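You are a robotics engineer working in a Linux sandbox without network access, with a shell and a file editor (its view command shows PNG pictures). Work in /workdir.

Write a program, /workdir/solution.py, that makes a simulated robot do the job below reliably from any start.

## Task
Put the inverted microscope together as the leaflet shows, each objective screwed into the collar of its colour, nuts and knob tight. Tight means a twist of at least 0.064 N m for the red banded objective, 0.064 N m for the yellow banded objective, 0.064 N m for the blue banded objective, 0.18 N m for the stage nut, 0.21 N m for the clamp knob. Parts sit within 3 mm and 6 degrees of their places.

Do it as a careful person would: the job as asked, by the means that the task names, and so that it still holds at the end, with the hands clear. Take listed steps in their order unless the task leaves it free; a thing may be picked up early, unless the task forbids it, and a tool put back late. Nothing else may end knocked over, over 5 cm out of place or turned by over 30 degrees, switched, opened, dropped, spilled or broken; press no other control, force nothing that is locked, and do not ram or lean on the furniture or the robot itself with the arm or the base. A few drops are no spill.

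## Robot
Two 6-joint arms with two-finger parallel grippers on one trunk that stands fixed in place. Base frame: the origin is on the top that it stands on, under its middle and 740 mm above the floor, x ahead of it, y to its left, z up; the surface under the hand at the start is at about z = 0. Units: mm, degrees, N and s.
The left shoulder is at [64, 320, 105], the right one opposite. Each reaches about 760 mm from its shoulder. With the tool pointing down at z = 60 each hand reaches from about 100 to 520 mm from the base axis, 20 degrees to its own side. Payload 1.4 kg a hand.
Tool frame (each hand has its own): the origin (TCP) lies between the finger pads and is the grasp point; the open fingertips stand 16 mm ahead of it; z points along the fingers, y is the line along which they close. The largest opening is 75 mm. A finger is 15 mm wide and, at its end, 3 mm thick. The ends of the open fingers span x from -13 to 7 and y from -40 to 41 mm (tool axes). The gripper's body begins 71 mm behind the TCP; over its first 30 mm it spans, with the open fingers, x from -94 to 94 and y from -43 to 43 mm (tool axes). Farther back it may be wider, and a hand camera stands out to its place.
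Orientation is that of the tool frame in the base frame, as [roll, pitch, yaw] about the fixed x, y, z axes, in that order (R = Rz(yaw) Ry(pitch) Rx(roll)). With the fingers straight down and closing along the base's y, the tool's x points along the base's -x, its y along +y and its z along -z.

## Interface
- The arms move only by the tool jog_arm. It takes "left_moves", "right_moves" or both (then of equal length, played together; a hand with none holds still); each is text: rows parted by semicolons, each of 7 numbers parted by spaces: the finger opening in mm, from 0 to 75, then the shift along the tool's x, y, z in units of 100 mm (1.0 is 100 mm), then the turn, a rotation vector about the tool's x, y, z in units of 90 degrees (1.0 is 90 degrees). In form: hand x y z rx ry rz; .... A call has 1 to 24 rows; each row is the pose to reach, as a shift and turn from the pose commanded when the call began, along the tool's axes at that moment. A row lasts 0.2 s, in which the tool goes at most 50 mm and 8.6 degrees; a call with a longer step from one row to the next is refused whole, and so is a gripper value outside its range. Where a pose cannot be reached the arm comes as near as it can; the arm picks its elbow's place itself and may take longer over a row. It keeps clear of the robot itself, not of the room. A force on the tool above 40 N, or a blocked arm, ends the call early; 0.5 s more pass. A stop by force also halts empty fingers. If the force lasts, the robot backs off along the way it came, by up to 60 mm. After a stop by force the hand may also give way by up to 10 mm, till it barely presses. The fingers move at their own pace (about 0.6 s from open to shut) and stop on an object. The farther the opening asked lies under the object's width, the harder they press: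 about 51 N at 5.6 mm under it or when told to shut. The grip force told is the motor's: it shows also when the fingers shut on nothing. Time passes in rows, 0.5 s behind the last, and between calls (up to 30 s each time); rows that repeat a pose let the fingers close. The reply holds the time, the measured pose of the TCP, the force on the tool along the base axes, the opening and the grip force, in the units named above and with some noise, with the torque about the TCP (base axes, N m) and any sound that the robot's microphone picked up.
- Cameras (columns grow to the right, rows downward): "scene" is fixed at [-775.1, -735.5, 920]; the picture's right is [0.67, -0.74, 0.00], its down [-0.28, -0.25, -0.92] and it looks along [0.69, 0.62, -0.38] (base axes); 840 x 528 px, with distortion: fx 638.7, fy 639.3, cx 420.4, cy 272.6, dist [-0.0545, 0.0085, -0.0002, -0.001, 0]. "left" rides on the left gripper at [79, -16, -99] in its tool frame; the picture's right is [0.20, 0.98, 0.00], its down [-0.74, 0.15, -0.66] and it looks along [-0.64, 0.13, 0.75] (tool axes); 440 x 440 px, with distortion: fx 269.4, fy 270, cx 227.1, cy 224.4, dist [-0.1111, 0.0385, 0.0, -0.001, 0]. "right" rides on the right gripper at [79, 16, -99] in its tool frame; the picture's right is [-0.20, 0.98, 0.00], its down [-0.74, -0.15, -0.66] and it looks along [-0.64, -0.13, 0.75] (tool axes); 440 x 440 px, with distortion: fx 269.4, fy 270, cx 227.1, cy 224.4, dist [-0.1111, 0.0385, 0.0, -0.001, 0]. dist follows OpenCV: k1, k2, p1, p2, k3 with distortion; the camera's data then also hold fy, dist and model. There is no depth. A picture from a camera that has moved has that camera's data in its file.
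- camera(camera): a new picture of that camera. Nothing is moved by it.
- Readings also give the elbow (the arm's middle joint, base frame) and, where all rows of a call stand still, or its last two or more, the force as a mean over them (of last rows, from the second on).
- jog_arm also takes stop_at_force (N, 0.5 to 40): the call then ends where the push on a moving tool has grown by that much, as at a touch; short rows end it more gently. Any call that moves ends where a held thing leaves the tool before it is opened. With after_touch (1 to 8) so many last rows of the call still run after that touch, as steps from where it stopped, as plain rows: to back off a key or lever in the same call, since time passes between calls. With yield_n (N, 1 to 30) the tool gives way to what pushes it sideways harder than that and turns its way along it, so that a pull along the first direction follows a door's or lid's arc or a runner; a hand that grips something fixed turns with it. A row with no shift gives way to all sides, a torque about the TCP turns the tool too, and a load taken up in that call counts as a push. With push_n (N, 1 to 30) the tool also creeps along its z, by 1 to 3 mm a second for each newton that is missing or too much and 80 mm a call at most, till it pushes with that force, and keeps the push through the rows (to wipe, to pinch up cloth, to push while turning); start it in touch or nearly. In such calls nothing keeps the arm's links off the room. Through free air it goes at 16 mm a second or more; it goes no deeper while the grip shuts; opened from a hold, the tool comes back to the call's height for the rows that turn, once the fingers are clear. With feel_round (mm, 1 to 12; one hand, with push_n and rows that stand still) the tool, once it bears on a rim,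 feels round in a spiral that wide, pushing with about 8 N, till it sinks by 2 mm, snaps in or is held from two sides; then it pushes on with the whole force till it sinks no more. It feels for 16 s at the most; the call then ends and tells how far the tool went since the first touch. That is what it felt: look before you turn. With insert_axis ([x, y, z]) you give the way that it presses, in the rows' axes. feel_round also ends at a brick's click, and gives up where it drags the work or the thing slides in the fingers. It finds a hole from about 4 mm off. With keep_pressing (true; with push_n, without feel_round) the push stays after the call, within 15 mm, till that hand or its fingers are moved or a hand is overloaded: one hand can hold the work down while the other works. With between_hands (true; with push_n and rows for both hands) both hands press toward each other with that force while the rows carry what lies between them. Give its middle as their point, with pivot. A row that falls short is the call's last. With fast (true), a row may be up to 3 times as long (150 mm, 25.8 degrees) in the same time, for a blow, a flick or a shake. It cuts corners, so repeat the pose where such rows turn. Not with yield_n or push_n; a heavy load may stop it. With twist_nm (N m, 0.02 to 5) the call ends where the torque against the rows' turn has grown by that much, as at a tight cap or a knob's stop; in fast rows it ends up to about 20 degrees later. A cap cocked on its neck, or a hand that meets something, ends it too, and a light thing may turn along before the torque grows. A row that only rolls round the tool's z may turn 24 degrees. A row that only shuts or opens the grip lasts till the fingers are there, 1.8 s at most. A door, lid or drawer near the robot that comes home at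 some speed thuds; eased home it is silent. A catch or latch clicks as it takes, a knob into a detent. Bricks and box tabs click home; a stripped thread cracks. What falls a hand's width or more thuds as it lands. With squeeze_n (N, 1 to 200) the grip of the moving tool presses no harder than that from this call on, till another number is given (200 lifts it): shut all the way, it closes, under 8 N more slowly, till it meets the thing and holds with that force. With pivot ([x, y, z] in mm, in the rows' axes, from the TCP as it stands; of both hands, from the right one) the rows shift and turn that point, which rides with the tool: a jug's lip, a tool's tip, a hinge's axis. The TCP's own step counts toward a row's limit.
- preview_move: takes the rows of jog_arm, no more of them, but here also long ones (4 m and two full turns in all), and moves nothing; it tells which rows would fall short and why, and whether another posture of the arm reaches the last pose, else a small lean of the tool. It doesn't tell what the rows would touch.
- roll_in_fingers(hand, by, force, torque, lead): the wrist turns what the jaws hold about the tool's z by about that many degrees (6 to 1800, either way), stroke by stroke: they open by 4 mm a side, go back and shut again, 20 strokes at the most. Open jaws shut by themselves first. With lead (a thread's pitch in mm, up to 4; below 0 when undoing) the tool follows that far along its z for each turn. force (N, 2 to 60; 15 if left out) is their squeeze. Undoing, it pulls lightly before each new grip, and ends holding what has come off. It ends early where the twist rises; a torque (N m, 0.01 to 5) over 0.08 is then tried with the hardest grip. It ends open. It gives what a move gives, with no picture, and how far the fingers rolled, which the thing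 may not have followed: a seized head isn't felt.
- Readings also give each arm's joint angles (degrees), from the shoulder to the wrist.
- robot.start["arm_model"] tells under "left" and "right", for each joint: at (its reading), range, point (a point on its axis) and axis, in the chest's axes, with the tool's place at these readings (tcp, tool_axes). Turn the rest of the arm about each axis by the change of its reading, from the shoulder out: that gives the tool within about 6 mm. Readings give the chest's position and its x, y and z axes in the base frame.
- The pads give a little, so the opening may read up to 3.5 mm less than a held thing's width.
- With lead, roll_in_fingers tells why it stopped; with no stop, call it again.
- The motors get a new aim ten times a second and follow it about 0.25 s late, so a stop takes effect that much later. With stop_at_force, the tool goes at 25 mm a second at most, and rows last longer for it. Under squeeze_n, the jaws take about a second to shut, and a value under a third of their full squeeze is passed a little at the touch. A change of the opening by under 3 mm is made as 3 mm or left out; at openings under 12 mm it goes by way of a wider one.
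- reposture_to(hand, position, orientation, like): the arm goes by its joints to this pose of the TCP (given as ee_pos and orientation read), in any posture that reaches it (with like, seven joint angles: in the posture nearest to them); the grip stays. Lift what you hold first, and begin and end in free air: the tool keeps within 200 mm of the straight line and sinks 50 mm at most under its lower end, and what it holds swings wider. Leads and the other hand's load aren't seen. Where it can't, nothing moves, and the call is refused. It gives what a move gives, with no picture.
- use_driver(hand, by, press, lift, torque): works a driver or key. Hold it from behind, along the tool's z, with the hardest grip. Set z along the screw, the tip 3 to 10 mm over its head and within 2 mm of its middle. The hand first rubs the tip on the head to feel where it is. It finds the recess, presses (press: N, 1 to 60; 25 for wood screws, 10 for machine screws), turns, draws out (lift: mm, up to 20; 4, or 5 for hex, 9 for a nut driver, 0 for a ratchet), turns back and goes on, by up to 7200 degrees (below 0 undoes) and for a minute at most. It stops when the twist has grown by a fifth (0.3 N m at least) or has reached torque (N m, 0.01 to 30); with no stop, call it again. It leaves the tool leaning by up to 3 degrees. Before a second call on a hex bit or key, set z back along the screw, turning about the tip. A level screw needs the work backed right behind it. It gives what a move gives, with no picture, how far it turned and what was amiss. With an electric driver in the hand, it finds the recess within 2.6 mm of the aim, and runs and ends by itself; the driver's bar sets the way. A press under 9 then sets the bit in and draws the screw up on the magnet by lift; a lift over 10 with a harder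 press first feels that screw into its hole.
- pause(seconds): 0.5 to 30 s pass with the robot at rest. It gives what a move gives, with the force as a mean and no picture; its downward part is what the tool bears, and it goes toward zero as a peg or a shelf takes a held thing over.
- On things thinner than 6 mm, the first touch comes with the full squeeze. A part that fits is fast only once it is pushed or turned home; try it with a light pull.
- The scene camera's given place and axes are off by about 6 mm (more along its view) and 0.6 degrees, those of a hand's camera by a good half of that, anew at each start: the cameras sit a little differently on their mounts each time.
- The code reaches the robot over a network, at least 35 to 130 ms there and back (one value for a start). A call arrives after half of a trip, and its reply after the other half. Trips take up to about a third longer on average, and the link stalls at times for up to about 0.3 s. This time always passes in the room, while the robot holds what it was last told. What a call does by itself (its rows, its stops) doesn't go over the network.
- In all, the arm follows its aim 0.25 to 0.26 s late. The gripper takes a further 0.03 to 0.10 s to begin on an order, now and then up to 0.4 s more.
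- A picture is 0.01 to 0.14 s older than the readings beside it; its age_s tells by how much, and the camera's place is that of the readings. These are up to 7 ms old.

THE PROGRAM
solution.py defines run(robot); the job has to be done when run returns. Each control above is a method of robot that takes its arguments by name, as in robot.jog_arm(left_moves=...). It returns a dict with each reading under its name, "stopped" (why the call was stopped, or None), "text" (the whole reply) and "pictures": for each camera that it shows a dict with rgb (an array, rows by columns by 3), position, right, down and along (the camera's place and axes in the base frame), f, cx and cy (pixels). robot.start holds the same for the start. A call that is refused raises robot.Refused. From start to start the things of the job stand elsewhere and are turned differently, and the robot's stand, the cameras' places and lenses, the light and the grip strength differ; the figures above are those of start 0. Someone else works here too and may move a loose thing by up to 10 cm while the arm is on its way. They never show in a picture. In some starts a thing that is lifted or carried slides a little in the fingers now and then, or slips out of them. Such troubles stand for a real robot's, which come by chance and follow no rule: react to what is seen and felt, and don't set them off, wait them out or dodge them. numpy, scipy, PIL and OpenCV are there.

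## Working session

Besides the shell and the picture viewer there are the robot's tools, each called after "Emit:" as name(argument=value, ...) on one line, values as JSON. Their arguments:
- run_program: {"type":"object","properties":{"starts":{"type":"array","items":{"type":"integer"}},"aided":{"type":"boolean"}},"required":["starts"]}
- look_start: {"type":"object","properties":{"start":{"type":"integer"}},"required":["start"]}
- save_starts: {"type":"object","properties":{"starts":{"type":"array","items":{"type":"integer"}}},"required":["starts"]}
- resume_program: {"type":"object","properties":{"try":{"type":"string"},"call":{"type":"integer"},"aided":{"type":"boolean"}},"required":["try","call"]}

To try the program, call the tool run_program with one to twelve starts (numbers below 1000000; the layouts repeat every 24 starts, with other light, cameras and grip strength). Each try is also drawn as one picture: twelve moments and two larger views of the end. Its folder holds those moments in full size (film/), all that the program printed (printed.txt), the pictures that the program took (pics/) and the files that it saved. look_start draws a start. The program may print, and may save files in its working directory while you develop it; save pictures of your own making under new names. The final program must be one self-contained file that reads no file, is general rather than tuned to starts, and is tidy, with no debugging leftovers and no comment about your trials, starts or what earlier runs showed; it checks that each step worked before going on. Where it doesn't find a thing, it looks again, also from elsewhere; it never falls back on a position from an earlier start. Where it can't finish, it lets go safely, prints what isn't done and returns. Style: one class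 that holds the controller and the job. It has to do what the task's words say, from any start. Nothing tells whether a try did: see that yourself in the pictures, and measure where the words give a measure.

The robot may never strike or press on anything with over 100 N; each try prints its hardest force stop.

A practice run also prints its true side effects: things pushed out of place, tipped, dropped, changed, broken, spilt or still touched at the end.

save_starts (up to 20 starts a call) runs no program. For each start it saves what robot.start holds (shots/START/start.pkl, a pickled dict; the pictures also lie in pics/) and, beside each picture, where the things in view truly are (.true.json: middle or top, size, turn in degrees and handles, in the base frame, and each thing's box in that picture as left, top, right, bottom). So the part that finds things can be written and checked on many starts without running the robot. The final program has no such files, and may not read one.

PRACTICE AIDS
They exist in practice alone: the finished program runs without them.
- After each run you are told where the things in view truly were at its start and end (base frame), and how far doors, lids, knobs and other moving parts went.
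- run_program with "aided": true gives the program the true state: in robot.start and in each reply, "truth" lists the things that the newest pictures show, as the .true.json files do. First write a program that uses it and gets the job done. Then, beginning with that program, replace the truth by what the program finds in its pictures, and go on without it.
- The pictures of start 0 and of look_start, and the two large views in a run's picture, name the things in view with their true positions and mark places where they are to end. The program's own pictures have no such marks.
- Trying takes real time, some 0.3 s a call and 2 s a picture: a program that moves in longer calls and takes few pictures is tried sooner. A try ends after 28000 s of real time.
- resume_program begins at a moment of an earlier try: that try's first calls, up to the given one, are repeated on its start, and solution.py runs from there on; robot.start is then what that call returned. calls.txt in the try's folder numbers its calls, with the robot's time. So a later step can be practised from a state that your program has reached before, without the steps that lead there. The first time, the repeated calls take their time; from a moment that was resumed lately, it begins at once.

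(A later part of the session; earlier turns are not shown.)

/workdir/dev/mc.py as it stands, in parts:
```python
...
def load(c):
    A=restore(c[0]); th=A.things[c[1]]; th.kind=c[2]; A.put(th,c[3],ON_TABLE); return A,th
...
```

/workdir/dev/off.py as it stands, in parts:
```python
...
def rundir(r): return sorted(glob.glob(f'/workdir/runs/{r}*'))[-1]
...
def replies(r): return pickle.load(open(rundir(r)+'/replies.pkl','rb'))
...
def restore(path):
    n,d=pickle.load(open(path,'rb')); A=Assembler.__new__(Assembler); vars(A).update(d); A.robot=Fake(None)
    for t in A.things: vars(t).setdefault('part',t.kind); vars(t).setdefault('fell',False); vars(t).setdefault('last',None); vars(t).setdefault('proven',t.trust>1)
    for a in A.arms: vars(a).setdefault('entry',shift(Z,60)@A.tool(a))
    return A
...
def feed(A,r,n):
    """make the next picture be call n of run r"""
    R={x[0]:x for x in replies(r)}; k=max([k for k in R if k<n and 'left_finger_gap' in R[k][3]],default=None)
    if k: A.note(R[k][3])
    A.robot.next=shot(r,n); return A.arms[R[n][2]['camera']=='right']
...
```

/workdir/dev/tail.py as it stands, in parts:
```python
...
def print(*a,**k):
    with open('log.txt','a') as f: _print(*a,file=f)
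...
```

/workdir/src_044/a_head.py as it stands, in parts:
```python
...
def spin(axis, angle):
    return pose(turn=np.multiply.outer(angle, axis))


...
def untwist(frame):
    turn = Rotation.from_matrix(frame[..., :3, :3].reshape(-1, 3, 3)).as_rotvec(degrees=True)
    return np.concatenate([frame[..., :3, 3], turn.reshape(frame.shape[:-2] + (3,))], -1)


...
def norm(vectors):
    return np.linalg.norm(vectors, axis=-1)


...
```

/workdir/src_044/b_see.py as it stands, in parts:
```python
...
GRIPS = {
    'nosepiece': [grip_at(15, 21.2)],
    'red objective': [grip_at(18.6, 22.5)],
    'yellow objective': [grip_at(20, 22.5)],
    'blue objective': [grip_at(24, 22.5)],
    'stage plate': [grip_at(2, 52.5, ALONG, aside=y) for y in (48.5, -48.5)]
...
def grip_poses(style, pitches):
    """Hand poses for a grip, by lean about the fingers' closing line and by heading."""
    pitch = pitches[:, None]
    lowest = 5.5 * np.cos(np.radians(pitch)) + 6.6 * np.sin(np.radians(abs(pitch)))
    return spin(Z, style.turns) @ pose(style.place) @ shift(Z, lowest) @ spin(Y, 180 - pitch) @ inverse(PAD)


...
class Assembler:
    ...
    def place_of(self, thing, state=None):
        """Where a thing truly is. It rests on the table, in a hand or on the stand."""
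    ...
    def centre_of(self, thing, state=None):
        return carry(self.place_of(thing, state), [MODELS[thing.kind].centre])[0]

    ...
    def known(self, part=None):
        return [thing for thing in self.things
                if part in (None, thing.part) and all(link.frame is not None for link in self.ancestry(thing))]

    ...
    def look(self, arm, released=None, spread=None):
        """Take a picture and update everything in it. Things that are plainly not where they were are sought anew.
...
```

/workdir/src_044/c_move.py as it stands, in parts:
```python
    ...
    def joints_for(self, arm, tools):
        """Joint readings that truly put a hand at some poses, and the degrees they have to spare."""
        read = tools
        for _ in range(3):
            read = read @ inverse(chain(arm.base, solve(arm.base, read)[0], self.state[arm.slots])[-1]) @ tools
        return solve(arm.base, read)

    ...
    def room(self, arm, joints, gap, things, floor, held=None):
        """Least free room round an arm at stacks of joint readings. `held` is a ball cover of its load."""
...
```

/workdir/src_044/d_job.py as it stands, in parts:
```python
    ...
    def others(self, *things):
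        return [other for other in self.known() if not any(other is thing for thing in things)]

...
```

```bash
cd /workdir; awk -F'[][ ]+' '$2>=70 && $2<=125' runs/044_start55/log.txt | grep -v travel | cut -c1-200; echo; grep -n -B14 -A12 "passed its limit" runs/044_start29/log.txt | cut -c1-200; echo; grep -n -B10 -A22 "met something" runs/044_start41/log.txt | cut -c1-200
```

```text
[73 207s] look left 278/321 s1 nosepiece77
[73 207s] inspected [-0.17 -0.12 -0.5   0.11  0.   -0.2 ] 0.77
[73 207s] CK nosepiece done
[73 207s] plan red objective left cost 15.7 pitch 0 width 22.5 skew 0 [ 70.   1. 124.  53.   2.  -6.]
[77 217s] look left 213/280 s6 red65 yellow73 blue68 ring68 knob84 eyepiece66 eyecup86
[79 221s] look left 165/185 s4 red67 yellow75 blue77 eyecup81
[81 225s] gripped 20.8 22.5 [ 0.38  0.88 -1.21  0.02 -0.02 -0.05] 58.3
[83 227s] look left 197/218 s5 red72 eyepiece76 eyecup88 eyecup78
[83 227s] in hand [ 0.23  0.11 -1.69 -0.46 -0.04  0.  ] 20.8 [ 0.6 -0.6 -1.7]
   [84] TEXT ['stopped in row 8 (left hand): the held thing left the tool; the commanded pose is now the measured one']
[84 232s] forget red objective
[84 232s] CK TROUBLE a part slipped out of the fingers
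[88 238s] look left 233/282 s16 yellow64 knob87 eyepiece75 eyecup86 eyecup83
[90 243s] look left 300/334 s7 yellow72 blue79 ring74 knob90 condenser76 housing82 eyepiece69 eyepiece74 eyecup81
[92 248s] look left 148/164 s7 housing79 eyepiece75
[94 254s] look left 239/265 s11 blue79 knob85 eyepiece74 eyecup84 eyecup79
[96 260s] look left 450/534 s14 stand76 yellow76 blue76 knob85 eyepiece69 eyecup71 eyecup76
[100 272s] look left 63/73 s8 dish68 filter73
[102 278s] look left 293/325 s19 plate85 dish80 pillar79
[104 284s] look left 329/370 s7 plate84 dish72 pillar82 arm77 filter76
[106 291s] look left 39/41 s4 nut76
[108 296s] look left 222/276 s4 ring68 condenser81 eyecup77 eyecup69
[110 301s] look left 266/296 s3 housing71 eyepiece79 eyepiece79 eyecup83 eyecup82
[112 306s] look left 9/11 s2 []
[114 311s] look left 146/166 s12 yellow71 blue74 knob83
[118 325s] look left 235/252 s12 plate93 pillar85 arm81
[120 330s] look left 185/222 s14 plate85 dish64 pillar71 filter57
[122 335s] look left 310/332 s6 stand90 plate80 dish76 filter83
[124 342s] look left 141/155 s3 arm81

473-[518 1130s] travel right [[ 16. -12. 112.  55.  -1.   3.] [-28. -16.  94.  76.  -2.   5.]] 1 [78.03 80.  ] 20
474-[519 1133s] travel left [[ 94. -14.  93.  82.   4.   3.] [-33.  32.  59.  58.  41. -44.] [-54.  47.  53.  45.  39. -35.]] 9 [80.  32.7] 20
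475-[523 1143s] look left 119/149 s3 arm76
476-[525 1147s] look left 148/165 s2 arm73
477-[527 1150s] gripped 35.1 35.7 [ 1.01  2.3  -0.34 -0.17  0.2  -0.07] 55.2
478-[529 1152s] look left 145/157 s2 arm82
479-[529 1152s] in hand [ 0.61  0.27 -0.82 -0.03  0.42 -0.03] 35.1 [ 0.6 -0.5 -2.3]
480-[529 1152s] travel left [[-54.  49.  52.  45.  38. -35.] [-44.  -7.  80.  71.  39. -35.] [-44. -22.  97.  67.  35. -29.]] 25 [16.7  20.82] 20
481-[532 1160s] look left 138/177 s2 plate78 pillar23 arm70
482-[532 1160s] CK lamp arm brought
483-[534 1163s] slip lamp arm [-0.86  0.04 -0.96  0.08  5.86 -0.11] 1.28
484-[534 1163s] look left 96/126 s1 plate9 pillar19 arm65
485-[534 1163s] lined [ 6.57 18.09 54.27 -0.98 -2.94  1.44]
486-[536 1171s]   above [ 6.15 14.79 53.11  6.28 -3.34  1.75] [ 2.2 -2.2 21.9]
487:   [537] TEXT ['stopped in row 17 (left hand): the force on the tool passed its limit at 40 N (the readings are from after the']
488-[537 1174s] pecked [-0.99 -0.14 -0.  ] [10.12 21.77 60.19  9.97 -6.06  2.36] [-0.9 -1.3 -0.2]
489-[540 1178s] slip lamp arm [-0.35 -0.02 -1.06 -0.03  2.01  0.  ] 1.34
490-[540 1178s] far lamp arm 0.6 0.76 0.37 0.51 [-0.15  1.49 -0.54 -2.11  0.28  0.26]
491-[540 1178s] look left 198/297 s6 plate79 ring78 pillar58 arm61
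492-[540 1178s] lined [-1.59 -6.04 23.53 -6.71  0.94 -0.24]
493-[541 1184s]   above [-1.19 -4.11 21.09 -1.22  0.32 -0.31] [ 1.4 -1.2  2.5]
494-[542 1186s] pecked [-0.99 -0.12 -0.  ] [-0.71 -3.01 13.32 -0.59  0.53 -0.07] [ 0.7 -2.4  1.2]
495-[543 1188s] pressed [-0.56 -1.65  8.66 -0.17  0.02  0.02] [-1.8 -1.1 -0.1] [-3.85 -1.07  0.71  0.13 -0.73 -0.56]
496-[544 1190s] pressed [-0.49 -1.07  5.37  0.17 -0.28  0.17] [-5.2  0.8  1.6] [-2.56 -2.05  1.56  0.19 -0.57 -0.22]
497-[545 1192s] pressed [ 0.22 -1.42  1.23  0.39 -0.16  0.05] [-5.1  1.6 -0.4] [-1.72 -1.93  1.62  0.19 -0.19 -0.05]
498-[546 1193s] pressed [ 0.14 -0.59 -0.77  0.34  0.    0.01] [-6.5  2.5 -0.9] [-0.18 -1.7   1.06  0.23  0.12 -0.03]
499-[547 1193s] look left 204/246 s22 plate86 ring72 pillar76 arm66

182-[196 500s]    tighten 14.74 [0.07 0.06 0.2 ]
183-[197 502s]    tighten 15.63 [-0.01 -0.07  0.42]
184-[197 502s] CK blue objective tight
185-[201 505s] look left 64/70 s1 blue72
186-[201 505s] inspected [ 0.08  0.08  0.73  0.04 -0.13  0.  ] 0.72
187-[201 505s] CK blue objective done
188-[201 505s] plan stage plate left cost 26.74 pitch 7 width 52.5 skew 0 [-68.  21. 102.  47.  -3.  23.]
189-[201 505s] travel left [[ -7. -22. 122.  78.   1. -86.] [-37.  -9. 104.  72.  -2. -29.] [-68.  18.  91.  61.  -3.  24.]] 4 [ 5.03 28.04] 20
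190-[204 514s] look left 232/264 s12 plate81 dish70 pillar79 filter66
191-   [205] TEXT ['stopped in row 7 (left hand): the force on the tool changed by as much as was asked; the commanded pose now li']
192:[205 519s] CK TROUBLE the fingers met something beside the stage plate
193:Trouble: the fingers met something beside the stage plate.
194-[208 524s] plan stage plate left cost 26.72 pitch 7 width 52.5 skew 0 [-68.  21. 102.  47.  -3.  23.]
195-[208 524s] travel left [[-68.  18.  89.  63.  -3.  23.] [-68.  18.  91.  61.  -3.  23.]] 1 [35.66 27.94] 20
196-[210 525s] look left 74/82 s5 plate7 dish73 pillar80 filter68
197-[210 525s] forget stage plate
198-[210 525s] CK TROUBLE the stage plate is not where it was
199-Trouble: the stage plate is not where it was.
200-[213 531s] travel left [[-68.  18.  86.  66.  -3.  23.] [-66.  -3. 104.  64.  -1.   7.]] 1 [45. 45.] 20
201-[215 533s] look left 179/201 s4 nut83 dish76 pillar73 arm80 filter65
202-[215 533s] turned lamp pillar 0.65 0.75
203-[215 533s] FOUND stage plate 0.8 [161.09  39.33   0.02  86.76] []
204-[215 533s] travel left [[-66.  -3. 104.  64.  -2.   7.] [-65.   9.  92.  70.  -3.  24.]] 1 [45. 45.] 20
205-[217 538s] look left 214/249 s3 plate83 nut79 dish75 arm70 filter57
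206-[217 538s] plan stage plate left cost 26.99 pitch 0 width 52.5 skew 0 [-64.  19. 107.  52.   0.  29.]
207-[217 538s] travel left [[-65.   9.  92.  69.  -2.  24.] [-64.  15.  96.  66.   0.  29.]] 1 [45.   27.92] 20
208-[219 541s] look left 252/281 s1 plate82 nut76 dish73
209-[221 545s] look left 148/179 s2 plate74
210-[223 548s] gripped 51.1 52.5 [ 0.45 -0.12 -1.46  0.08 -0.2  -0.41] 57.7
211-[225 550s] slip stage plate [-1.95 -0.11  0.    0.04 -0.57 -0.02] 1.46
212-[225 550s] look left 211/259 s2 plate76 nut78 dish64
213-[225 550s] in hand [-1.57 -0.36 -1.1   0.19 -0.61 -0.08] 51.1 [-0.1 -0.6 -5.4]
214-[225 550s] travel left [[-64.  16.  97.  64.   1.  29.] [-59.   4.  92.  64.  -1.  43.] [-41. -11.  95.  75.   5.  21.] [-24.  -4.  98.  84.   1.  65.] [-15.  -6. 101.  83.   1.  70.]] 157 [10.68 
215-[230 563s] look left 247/304 s8 nosepiece54 blue66 plate73 filter77
```

View /workdir/runs/044_start55/film.png

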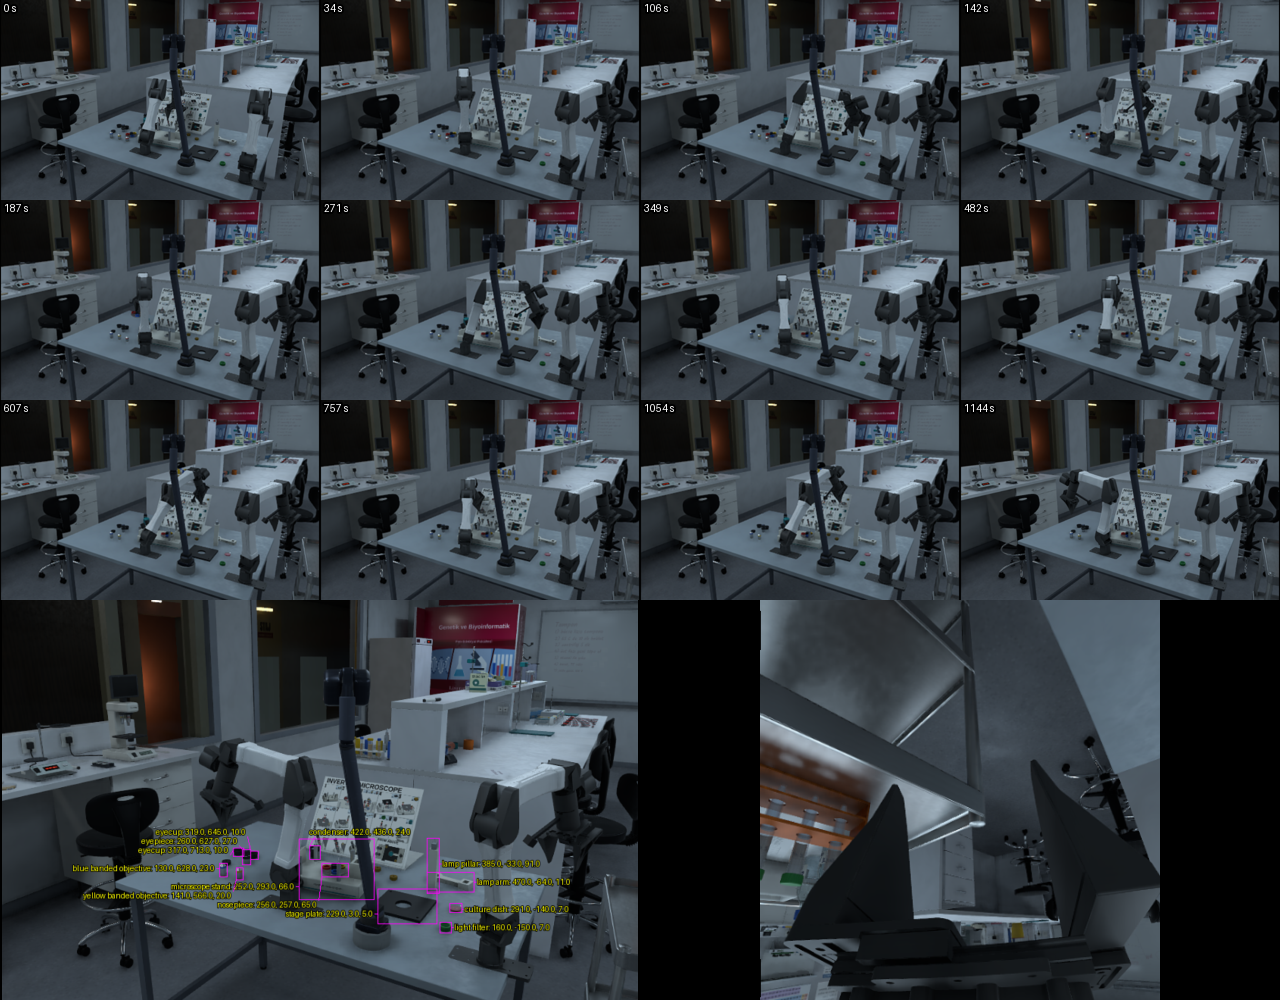

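```bash
cd /workdir; cat dev/ov.py | head -30; awk -F'[][ ]+' '$2>=83 && $2<=88' runs/044_start55/log.txt | cut -c1-250; python3 - <<'EOF'
import pickle,numpy as np
np.set_printoptions(precision=0,suppress=True,linewidth=200)
R=pickle.load(open('/workdir/runs/044_start55/replies.pkl','rb'))
for n,name,kw,o in R:
    if 82<=n<=86 and name!='camera': print(n,name,o['left_ee_pos'],o['left_finger_gap'],[l for l in o['text'].split('\n') if 'ound' in l or 'thud' in l])
L=pickle.load(open('/workdir/runs/044_start55/looks.pkl','rb'))
for l in L:
    if 84<l['n']<200:
        c=l['cam']; p=c[:3,3]-c[:3,2]*c[2,3]/c[2,2]; print(l['n'],c[:3,3],p[:2],end=' | ')
EOF
```

```text
import sys,glob,cv2,numpy as np
# ov.py RUN n1 n2 ... [crop=x0,y0,x1,y1] [cols=2] [s=scale] [raw=1]
a=[x for x in sys.argv[1:] if '=' not in x]; o=dict(x.split('=') for x in sys.argv[1:] if '=' in x)
d=sorted(glob.glob('/workdir/runs/'+(a[0] if a[0]!='L' else '')+'*'))[-1]
c=[int(v) for v in o.get('crop','0,0,880,800').split(',')]; s=float(o.get('s',.8)); cols=int(o.get('cols',2)); ims=[]
for n in a[1:]:
    if n.endswith('r'):
        from off import picfile; f=picfile(d.split('/')[-1],int(n[:-1])); im=cv2.imread(f).astype('float32')
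        im=cv2.resize((np.clip(im/np.percentile(im[:250],95)*.85,0,1)**.8*255).astype('uint8'),None,fx=2,fy=2,interpolation=cv2.INTER_CUBIC)[:800][::-1,::-1]
    else: im=cv2.imread(f'{d}/ov/{int(n):04d}.jpg')
    im=cv2.resize(np.ascontiguousarray(im[c[1]:c[3],c[0]:c[2]]),None,fx=s,fy=s,interpolation=cv2.INTER_AREA if s<1 else cv2.INTER_CUBIC); cv2.putText(im,n,(3,14),0,.5,(0,255,255)); ims.append(im)
while len(ims)%cols: ims.append(0*ims[0])
cv2.imwrite('/workdir/v/a.png',np.vstack([np.hstack(ims[i:i+cols]) for i in range(0,len(ims),cols)]))
[83 227s] look left 197/218 s5 red72 eyepiece76 eyecup88 eyecup78
[83 227s] in hand [ 0.23  0.11 -1.69 -0.46 -0.04  0.  ] 20.8 [ 0.6 -0.6 -1.7]
[83 227s] travel left [[ 70.  -3. 113.  68.   2.  -6.] [ 31. -21. 105.  75.   1.  51.] [  2. -16. 107.  78.   4.  45.] [-16. -14. 119.  73.   1.  52.]] 91 [25.28  9.41] 20
   [84] TEXT ['stopped in row 8 (left hand): the held thing left the tool; the commanded pose is now the measured one']
[84 232s] forget red objective
[84 232s] CK TROUBLE a part slipped out of the fingers
[86 235s] travel left [[ 59.  -8. 111.  69.   2.   9.] [ 72.  -8. 112.  74.   2. -17.]] 1 [45. 45.] 20
[88 238s] look left 233/282 s16 yellow64 knob87 eyepiece75 eyecup86 eyecup83
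[88 238s] travel left [[ 72.  -9. 112.  74.   2. -16.] [ 68.  -5. 106.  65.  -5.  31.]] 1 [45. 45.] 20
82 jog_arm [137.5, 511.2, 100.3] 20.8 []
84 jog_arm [163.2, 499.5, 125.9] 0.0 []
85 pause [163.2, 499.6, 125.8] 0.0 []
86 jog_arm [163.2, 499.6, 125.8] 0.0 []
88 [141. 401. 220.] [110. 596.] | 90 [ 83. 472. 203.] [275. 669.] | 92 [285. 561. 216.] [722. 738.] | 94 [333. 587. 218.] [115. 895.] | 96 [ 46. 386. 191.] [271. 513.] | 100 [220.  -4. 184.] [ 206. -476.] | 102 [126. 238. 239.] [122. -14.] | 104 [388. 172. 236.] [ 493. -458.] | 106 [299. 107. 192.] [1146.  385.] | 108 [380. 240. 200.] [480. 415.] | 110 [354. 454. 242.] [522. 951.] | 112 [144. 625. 214.] [ 30. 882.] | 114 [152. 353. 182.] [ 40. 509.] | 118 [177. -94. 204.] [ 797. -191.] | 120 [200.  55. 242.] [ 204. -215.] | 122 [207. 268. 188.] [ 22. -59.] | 124 [363.  89. 225.] [792. -32.] | 127 [323. 541. 201.] [694. 628.] | 129 [217. 423. 256.] [477. 442.] | 131 [347. 243. 186.] [399. -34.] | 134 [268.  54. 227.] [ 257. -344.] | 137 [374.  64. 220.] [986. 482.] | 139 [348. 104. 199.] [ 901. -214.] | 141 [257. 579. 185.] [546. 904.] | 143 [ 85. 654. 181.] [  49. 1025.] | 147 [367. 525. 213.] [698. 344.] | 149 [321. 490. 227.] [ 802. 1024.] | 151 [159. 434. 240.] [ -2. 668.] | 154 [171. 195. 226.] [268. 382.] | 156 [384. 156. 211.] [ 873. -211.] | 158 [387. 497. 212.] [1000.  335.] | 162 [264. -17. 203.] [ -93. -533.] | 164 [136. 279. 220.] [136.  52.] | 166 [246.   2. 211.] [ 350. -704.] | 168 [179. 212. 198.] [183. -83.] | 170 [399.  64. 214.] [1283.  726.] | 172 [338. 547. 182.] [605. 500.] | 174 [386. 174. 246.] [902.  77.] | 176 [376. 126. 220.] [930. 152.] | 178 [355.  96. 219.] [1478. -203.] | 180 [360. 416. 181.] [727. 151.] | 182 [387. 456. 189.] [862. 612.] | 184 [407. 187. 248.] [977. 133.] | 186 [392.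 195. 260.] [747. 662.] | 188 [458. 211. 183.] [605. 859.] | 190 [425. 199. 233.] [615. 700.] | 192 [373. 472. 176.] [1241.  434.] | 194 [348. 517. 223.] [1298.  590.] | 196 [331. 528. 188.] [1233.  572.] | 198 [358. 467. 267.] [1546.  581.] | 
```

```bash
cd /workdir/dev; python3 ov.py 044_start55 88r 96r 114r 151r 90r 154r s=.6 cols=3
```

```text
(no output)
```

View /workdir/v/a.png

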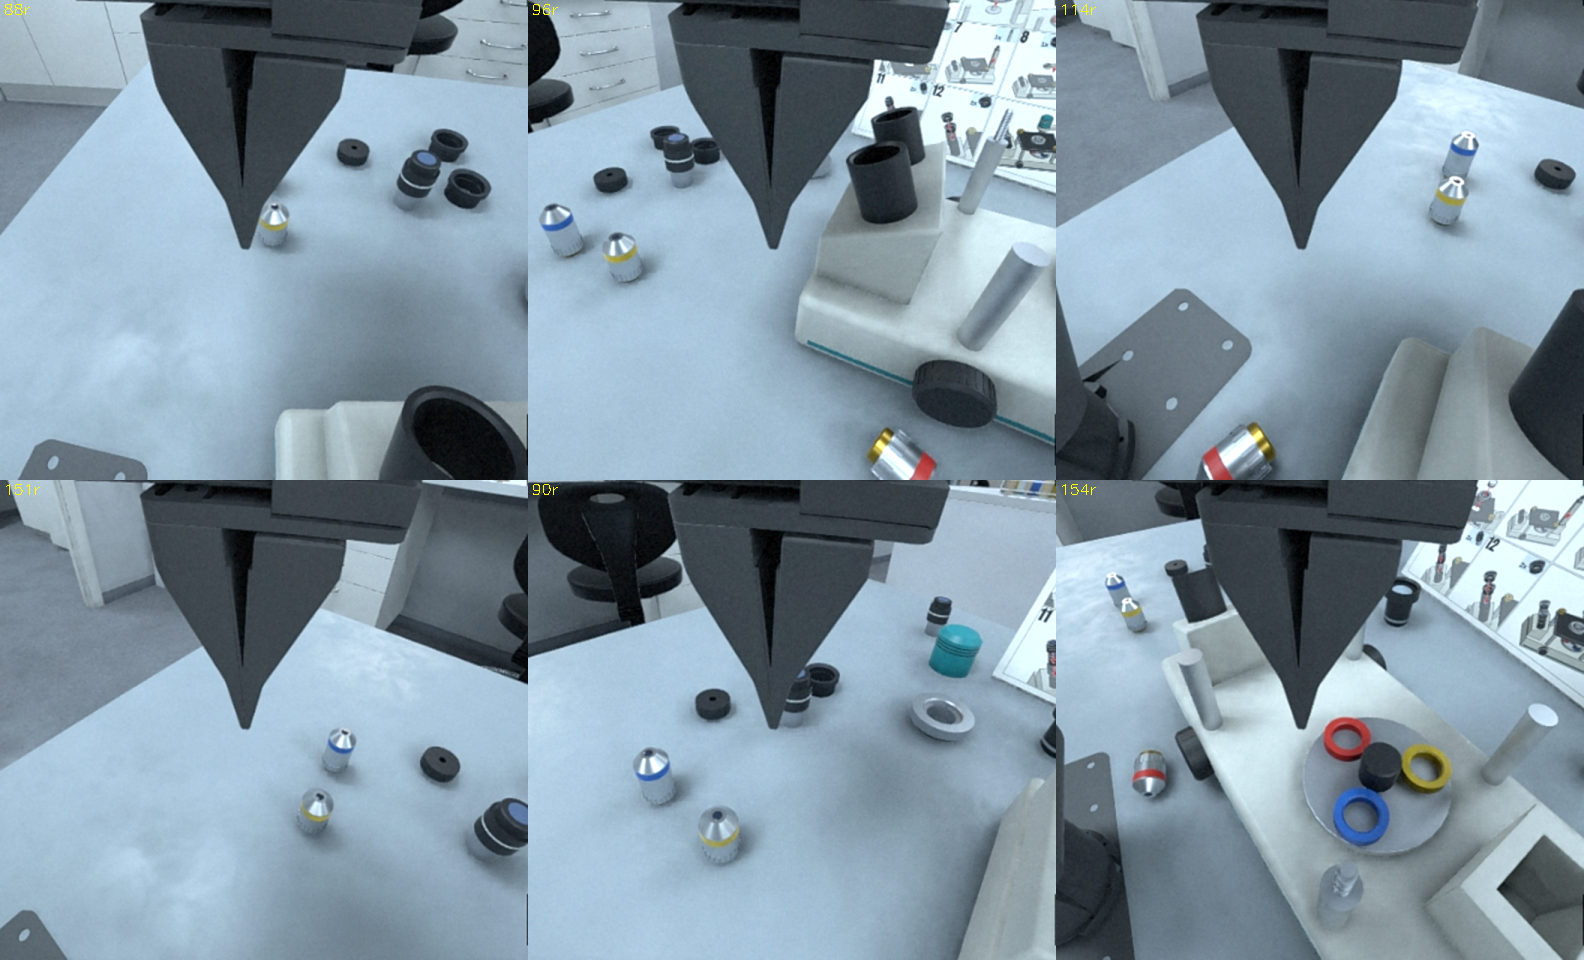

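```bash
cd /workdir/dev; cat > u10.py <<'EOF'
from off import *
r='044_start55'
A=restore(f'{rundir(r)}/ck/143.pkl')
A.in_work_area=lambda p:(np.array([norm(p[...,:2]-a.base[:2,3]) for a in A.arms]).min(0)<700)&(p[...,0]>-20)
A.look(feed(A,r,154))
T=A.known('red objective')[0]; P=A.place_of(T); print(T.kind,untwist(P),A.centre_of(T),[a.base[:3,3] for a in A.arms],untwist(A.place_of(A.known('stand')[0])))
pickle.dump((154,{k:v for k,v in vars(A).items() if k not in('robot','in_work_area')}),open('/tmp/gap.pkl','wb'))
for arm in A.arms:
  for style in GRIPS[T.kind]:
    pit=np.arange(-70,71,10); g=P@spin(Z,style.skew)@grip_poses(style,pit)
    j,sp=A.joints_for(arm,g); room=A.room(arm,j,style.gap,A.others(T),-8)
    for a in range(len(pit)):
        for b in range(len(style.turns)):
            if sp[a,b]>0: print(arm.name,style.width,style.skew,pit[a],style.turns[b],j[a,b].round(),round(sp[a,b]),round(room[a,b]))
EOF
export OMP_NUM_THREADS=1 OPENBLAS_NUM_THREADS=1; (ulimit -v 2500000; timeout 250 python3 -u u10.py 2>&1 | tail -70)
```

```text
left 22.5 0 -20 180 [-55. -45. 161.  75.  16.  45.] 11 -188
left 22.5 0 -10 0 [ 58. -22. 149.  61.  -2. -20.] 23 -106
left 22.5 0 -10 180 [-30. -56. 160.  78.  11.  72.] 8 -215
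left 22.5 0 0 0 [ 53. -35. 152.  61.   2. -25.] 20 -105
left 22.5 0 0 180 [  6. -57. 158.  78.   1. 108.] 7 -215
left 22.5 0 10 0 [ 44. -48. 155.  63.   7. -33.] 17 -124
left 22.5 0 20 0 [ 28. -59. 157.  67.  17. -48.] 15 -164
left 22.5 0 30 0 [ -2. -61. 158.  75.  31. -78.] 11 -184
left 22.5 25 -70 0 [ 85.  44. 129.  74. -15.  -7.] 12 -164
left 22.5 25 -70 180 [-54.  39. 145.  62.  24.   9.] 24 -139
left 22.5 25 -60 0 [ 85.  33. 133.  71. -14. -10.] 15 -158
left 22.5 25 -60 180 [-53.  25. 149.  61.  23.  13.] 23 -132
left 22.5 25 -50 0 [ 84.  22. 137.  68. -13. -14.] 18 -153
left 22.5 25 -50 180 [-51.  11. 153.  61.  22.  18.] 19 -132
left 22.5 25 -40 0 [ 82.  10. 141.  65. -11. -17.] 21 -144
left 22.5 25 -40 180 [-47.  -4. 155.  62.  20.  24.] 17 -137
left 22.5 25 -30 0 [ 80.  -2. 144.  63.  -9. -21.] 23 -134
left 22.5 25 -30 180 [-42. -18. 157.  65.  18.  32.] 15 -144
left 22.5 25 -20 0 [ 76. -14. 148.  62.  -7. -26.] 24 -124
left 22.5 25 -20 180 [-33. -33. 158.  67.  15.  43.] 14 -160
left 22.5 25 -10 0 [ 70. -26. 151.  62.  -3. -32.] 21 -116
left 22.5 25 -10 180 [-18. -44. 158.  70.  10.  59.] 14 -158
left 22.5 25 0 0 [ 61. -38. 154.  63.   2. -42.] 18 -117
left 22.5 25 0 180 [  5. -50. 157.  72.   1.  82.] 14 -179
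left 22.5 25 10 0 [ 47. -48. 155.  66.  10. -56.] 17 -151
left 22.5 25 10 180 [ 30. -48. 155.  74.  -8. 108.] 7 -174
left 22.5 25 20 0 [ 25. -52. 156.  70.  21. -78.] 16 -174
left 22.5 25 30 0 [  -1.  -47.  156.   77.   31. -107.] 8 -179
left 22.5 -25 -70 0 [ 49.  47. 121.  80.  -2.  -2.] 6 -106
left 22.5 -25 -70 180 [-120.   37.  157.   53.    9.    2.] 15 -218
left 22.5 -25 -60 0 [ 48.  37. 125.  76.  -2.  -3.] 10 -105
left 22.5 -25 -60 180 [-120.   21.  161.   55.    8.    4.] 11 -231
left 22.5 -25 -50 0 [ 48.  27. 129.  72.  -1.  -4.] 14 -105
left 22.5 -25 -50 180 [-118.    2.  164.   60.    9.    6.] 8 -214
left 22.5 -25 -40 0 [ 48.  16. 134.  68.  -1.  -4.] 18 -106
left 22.5 -25 -40 180 [-116.  -18.  166.   69.    9.    9.] 6 -198
left 22.5 -25 -30 0 [ 47.   5. 138.  65.  -1.  -5.] 21 -108
left 22.5 -25 -30 180 [-111.  -37.  165.   78.    9.   14.] 7 -250
left 22.5 -25 -20 0 [ 47.  -7. 143.  62.  -0.  -6.] 24 -145
left 22.5 -25 -10 0 [ 46. -20. 148.  60.   1.  -7.] 24 -176
left 22.5 -25 0 0 [ 44. -33. 152.  60.   2.  -9.] 20 -179
left 22.5 -25 10 0 [ 41. -48. 155.  61.   4. -12.] 17 -168
left 22.5 -25 20 0 [ 35. -63. 158.  65.   7. -17.] 14 -179
left 22.5 -25 30 0 [ 17. -77. 159.  71.  18. -32.] 9 -196
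left 33.0 0 -50 90 [139.   8. 155.  60. -20. -20.] 1 -143
left 33.0 0 -40 90 [136.  -7. 157.  62. -18. -27.] 4 -145
left 33.0 0 -30 90 [129. -23. 159.  66. -16. -35.] 11 -158
left 33.0 0 -20 90 [119. -37. 159.  69. -13. -48.] 13 -163
left 33.0 0 -10 90 [101. -49. 158.  72.  -7. -67.] 14 -182
left 33.0 0 0 90 [ 74. -53. 157.  74.   2. -94.] 12 -194
left 33.0 0 -70 -90 [  2.  45. 127.  76.  16.   5.] 10 -62
left 33.0 0 -60 -90 [  3.  35. 131.  72.  15.   7.] 14 -62
left 33.0 0 -50 -90 [  4.  24. 135.  69.  14.  10.] 17 -74
left 33.0 0 -40 -90 [  5.  12. 139.  66.  13.  13.] 20 -102
left 33.0 0 -30 -90 [  7.   1. 143.  64.  11.  17.] 22 -117
left 33.0 0 -20 -90 [ 10. -11. 146.  62.   9.  21.] 24 -114
left 33.0 0 -10 -90 [ 15. -24. 150.  61.   6.  26.] 22 -94
left 33.0 0 0 -90 [ 22. -36. 153.  62.   1.  34.] 19 -99
left 33.0 0 10 -90 [ 34. -47. 155.  64.  -6.  46.] 17 -139
left 33.0 0 20 -90 [ 54. -54. 156.  68. -17.  65.] 16 -170
left 33.0 0 30 -90 [ 81. -51. 157.  75. -28.  93.] 11 -185
right 22.5 0 50 0 [87. 57. 57. 17. -7.  6.] 28 -183
right 22.5 0 60 0 [87. 51. 75. -6. -8.  5.] 47 -216
right 22.5 0 70 0 [ 87.  50.  87. -27.  -9.   3.] 53 -174
right 22.5 25 50 0 [ 82.  59.  53.  20.  16. -14.] 24 -94
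right 22.5 25 60 0 [ 81.  52.  72.  -3.  19. -11.] 43 -93
right 22.5 25 70 0 [ 80.  51.  84. -24.  21.  -8.] 55 -92
right 22.5 -25 50 0 [ 91.  66.  38.  33. -28.  27.] 9 -179
right 22.5 -25 60 0 [ 92.  57.  61.   8. -34.  23.] 33 -201
right 22.5 -25 70 0 [ 94.  55.  75. -14. -38.  17.] 46 -223
```

```bash
cd /workdir/dev; python3 ov.py 044_start29 532 534 540 547 s=.8 cols=2; awk -F'[][ ]+' '$2>=486 && $2<=536' ../runs/044_start29/log.txt | cut -c1-220
```

```text
[487 1082s] look right 400/447 s28 plate84 nut55 ring40 pillar61 condenser72 housing71 eyepiece66
[487 1082s] lined [-0.45  0.3  54.05  0.32 -0.16  0.31]
[488 1085s]   above [-0.12 -0.36 52.88  0.13  0.08  0.02] [ 2.3  4.2 -0.5]
[489 1087s] pecked [0. 0. 0.] [-0.33  0.04 47.7   0.09  0.19  0.  ] [2.4 3.1 2. ]
[490 1088s] pressed [-0.19 -0.27 46.78 -0.14  0.33  0.11] [-1.9 -3.8  6. ] [ 3.97 -0.13  3.54  0.15  0.5   0.03]
[491 1090s] pressed [-2.14 -2.   45.84 -0.21  1.02 -0.16] [ -4.7 -10.9   4.7] [ 7.61 -1.61  5.32  0.23  1.52 -0.26]
[492 1092s] pressed [-3.11 -1.36 44.9  -0.18  0.92  0.06] [-3.8 -9.5 10.4] [12.97 -1.98  4.69  0.44  2.44 -0.39]
[493 1092s] look right 391/468 s24 plate82 nut54 ring40 pillar51 condenser67 housing70 eyepiece63
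[493 1092s] seen [-2.76  1.35 47.76 -0.05  1.06 -0.31]
[496 1096s] look right 368/434 s11 plate83 nut55 ring40 pillar54 condenser74 housing71 eyepiece68
[496 1096s] lined [-2.88  0.57 59.09 -0.    0.51 -0.17]
[497 1099s]   above [ 1.16 -2.43 50.67 -0.55 -0.37 -0.17] [3.  3.9 0. ]
[498 1101s] pecked [-0.71 -0.15 -0.  ] [ 0.04 -0.87 47.23 -0.14 -0.19 -0.02] [2.6 4.5 0.4]
[499 1102s] pressed [ 0.25  0.25 46.26  0.16  0.52 -0.15] [-2.2 -3.3  4.6] [ 3.56  0.71  3.34 -0.14  0.34 -0.08]
[500 1104s] pressed [-0.29 -1.3  45.16  0.24  0.73  0.06] [-3.8 -7.4  7.6] [ 6.34 -0.07  6.04 -0.19  1.07  0.12]
[501 1106s] pressed [-3.31 -1.53 44.27 -0.14  0.95  0.11] [-5.6 -9.7  5.1] [11.62 -0.07  5.71  0.05  2.02  0.07]
[502 1108s] pressed [-5.02 -1.2  42.26 -0.07  1.44 -0.09] [-2.9 -4.2  5.9] [16.54  0.41  3.5   0.12  3.47 -0.09]
[503 1110s] pressed [-4.42 -0.84 40.83  0.18  0.9  -0.28] [-5.8 -6.9  1.7] [21.48  0.07  2.55 -0.14  4.42 -0.16]
[504 1112s] pressed [-3.22  0.48 39.64  0.25  1.01 -0.46] [-1.8 -3.1  9.1] [26.32  1.68  1.79 -0.59  5.48 -0.26]
[505 1112s] slip lamp pillar [ 0.56 -0.22 -1.16  0.08  0.9   0.01] 1.15
[505 1112s] look right 412/473 s9 plate82 nut51 ring38 pillar58 housing69 eyepiece69
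[505 1112s] seen [-0.3   0.23 41.3   0.66 -1.09 -0.46]
[509 1117s] slip lamp pillar [ 0.   -0.   41.12 -0.   -0.    0.13] 3.86
[509 1117s] far lamp pillar 0.6 0.29 0.29 0.06 [-0.05 -0.04 41.66 -0.02  0.01  0.27]
[509 1117s] look right 73/121 s7 pillar54
[509 1117s] inspected [-0.68  0.03 41.1  -0.01 -0.5   0.34] 0.54
[509 1117s] travel right [[ 59.  29.  43.  51.  24. -16.] [ 55.  21.  51.  48.  31. -19.] [  0.  23.  68.  83.  -3.  17.]] 11 [18.7 80. ] 20
[512 1125s] look right 24/27 s7 arm80
[513 1125s] look right 0/0 s0 []
[514 1125s] look right 0/0 s0 []
[514 1125s] inspected [ 0. -0.  0.  0. -0. -0.] 0.4
[514 1125s] travel right [[  0.  23.  67.  84.  -2.  16.] [ 16. -12. 112.  55.  -1.   3.]] 1 [80. 80.] 20
[516 1130s] look right 95/109 s6 arm83
[517 1130s] look right 0/0 s0 []
[518 1130s] look right 0/0 s0 []
[518 1130s] inspected [ 0.  0.  0.  0.  0. -0.] 0.4
[518 1130s] CK lamp pillar done
[518 1130s] plan lamp arm left cost 28.87 pitch 50 width 35.7 skew 0 [-54.  49.  65.  31.  39. -35.]
[518 1130s] travel right [[ 16. -12. 112.  55.  -1.   3.] [-28. -16.  94.  76.  -2.   5.]] 1 [78.03 80.  ] 20
[519 1133s] travel left [[ 94. -14.  93.  82.   4.   3.] [-33.  32.  59.  58.  41. -44.] [-54.  47.  53.  45.  39. -35.]] 9 [80.  32.7] 20
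[523 1143s] look left 119/149 s3 arm76
[525 1147s] look left 148/165 s2 arm73
[527 1150s] gripped 35.1 35.7 [ 1.01  2.3  -0.34 -0.17  0.2  -0.07] 55.2
[529 1152s] look left 145/157 s2 arm82
[529 1152s] in hand [ 0.61  0.27 -0.82 -0.03  0.42 -0.03] 35.1 [ 0.6 -0.5 -2.3]
[529 1152s] travel left [[-54.  49.  52.  45.  38. -35.] [-44.  -7.  80.  71.  39. -35.] [-44. -22.  97.  67.  35. -29.]] 25 [16.7  20.82] 20
[532 1160s] look left 138/177 s2 plate78 pillar23 arm70
[532 1160s] CK lamp arm brought
[534 1163s] slip lamp arm [-0.86  0.04 -0.96  0.08  5.86 -0.11] 1.28
[534 1163s] look left 96/126 s1 plate9 pillar19 arm65
[534 1163s] lined [ 6.57 18.09 54.27 -0.98 -2.94  1.44]
[536 1171s]   above [ 6.15 14.79 53.11  6.28 -3.34  1.75] [ 2.2 -2.2 21.9]
```

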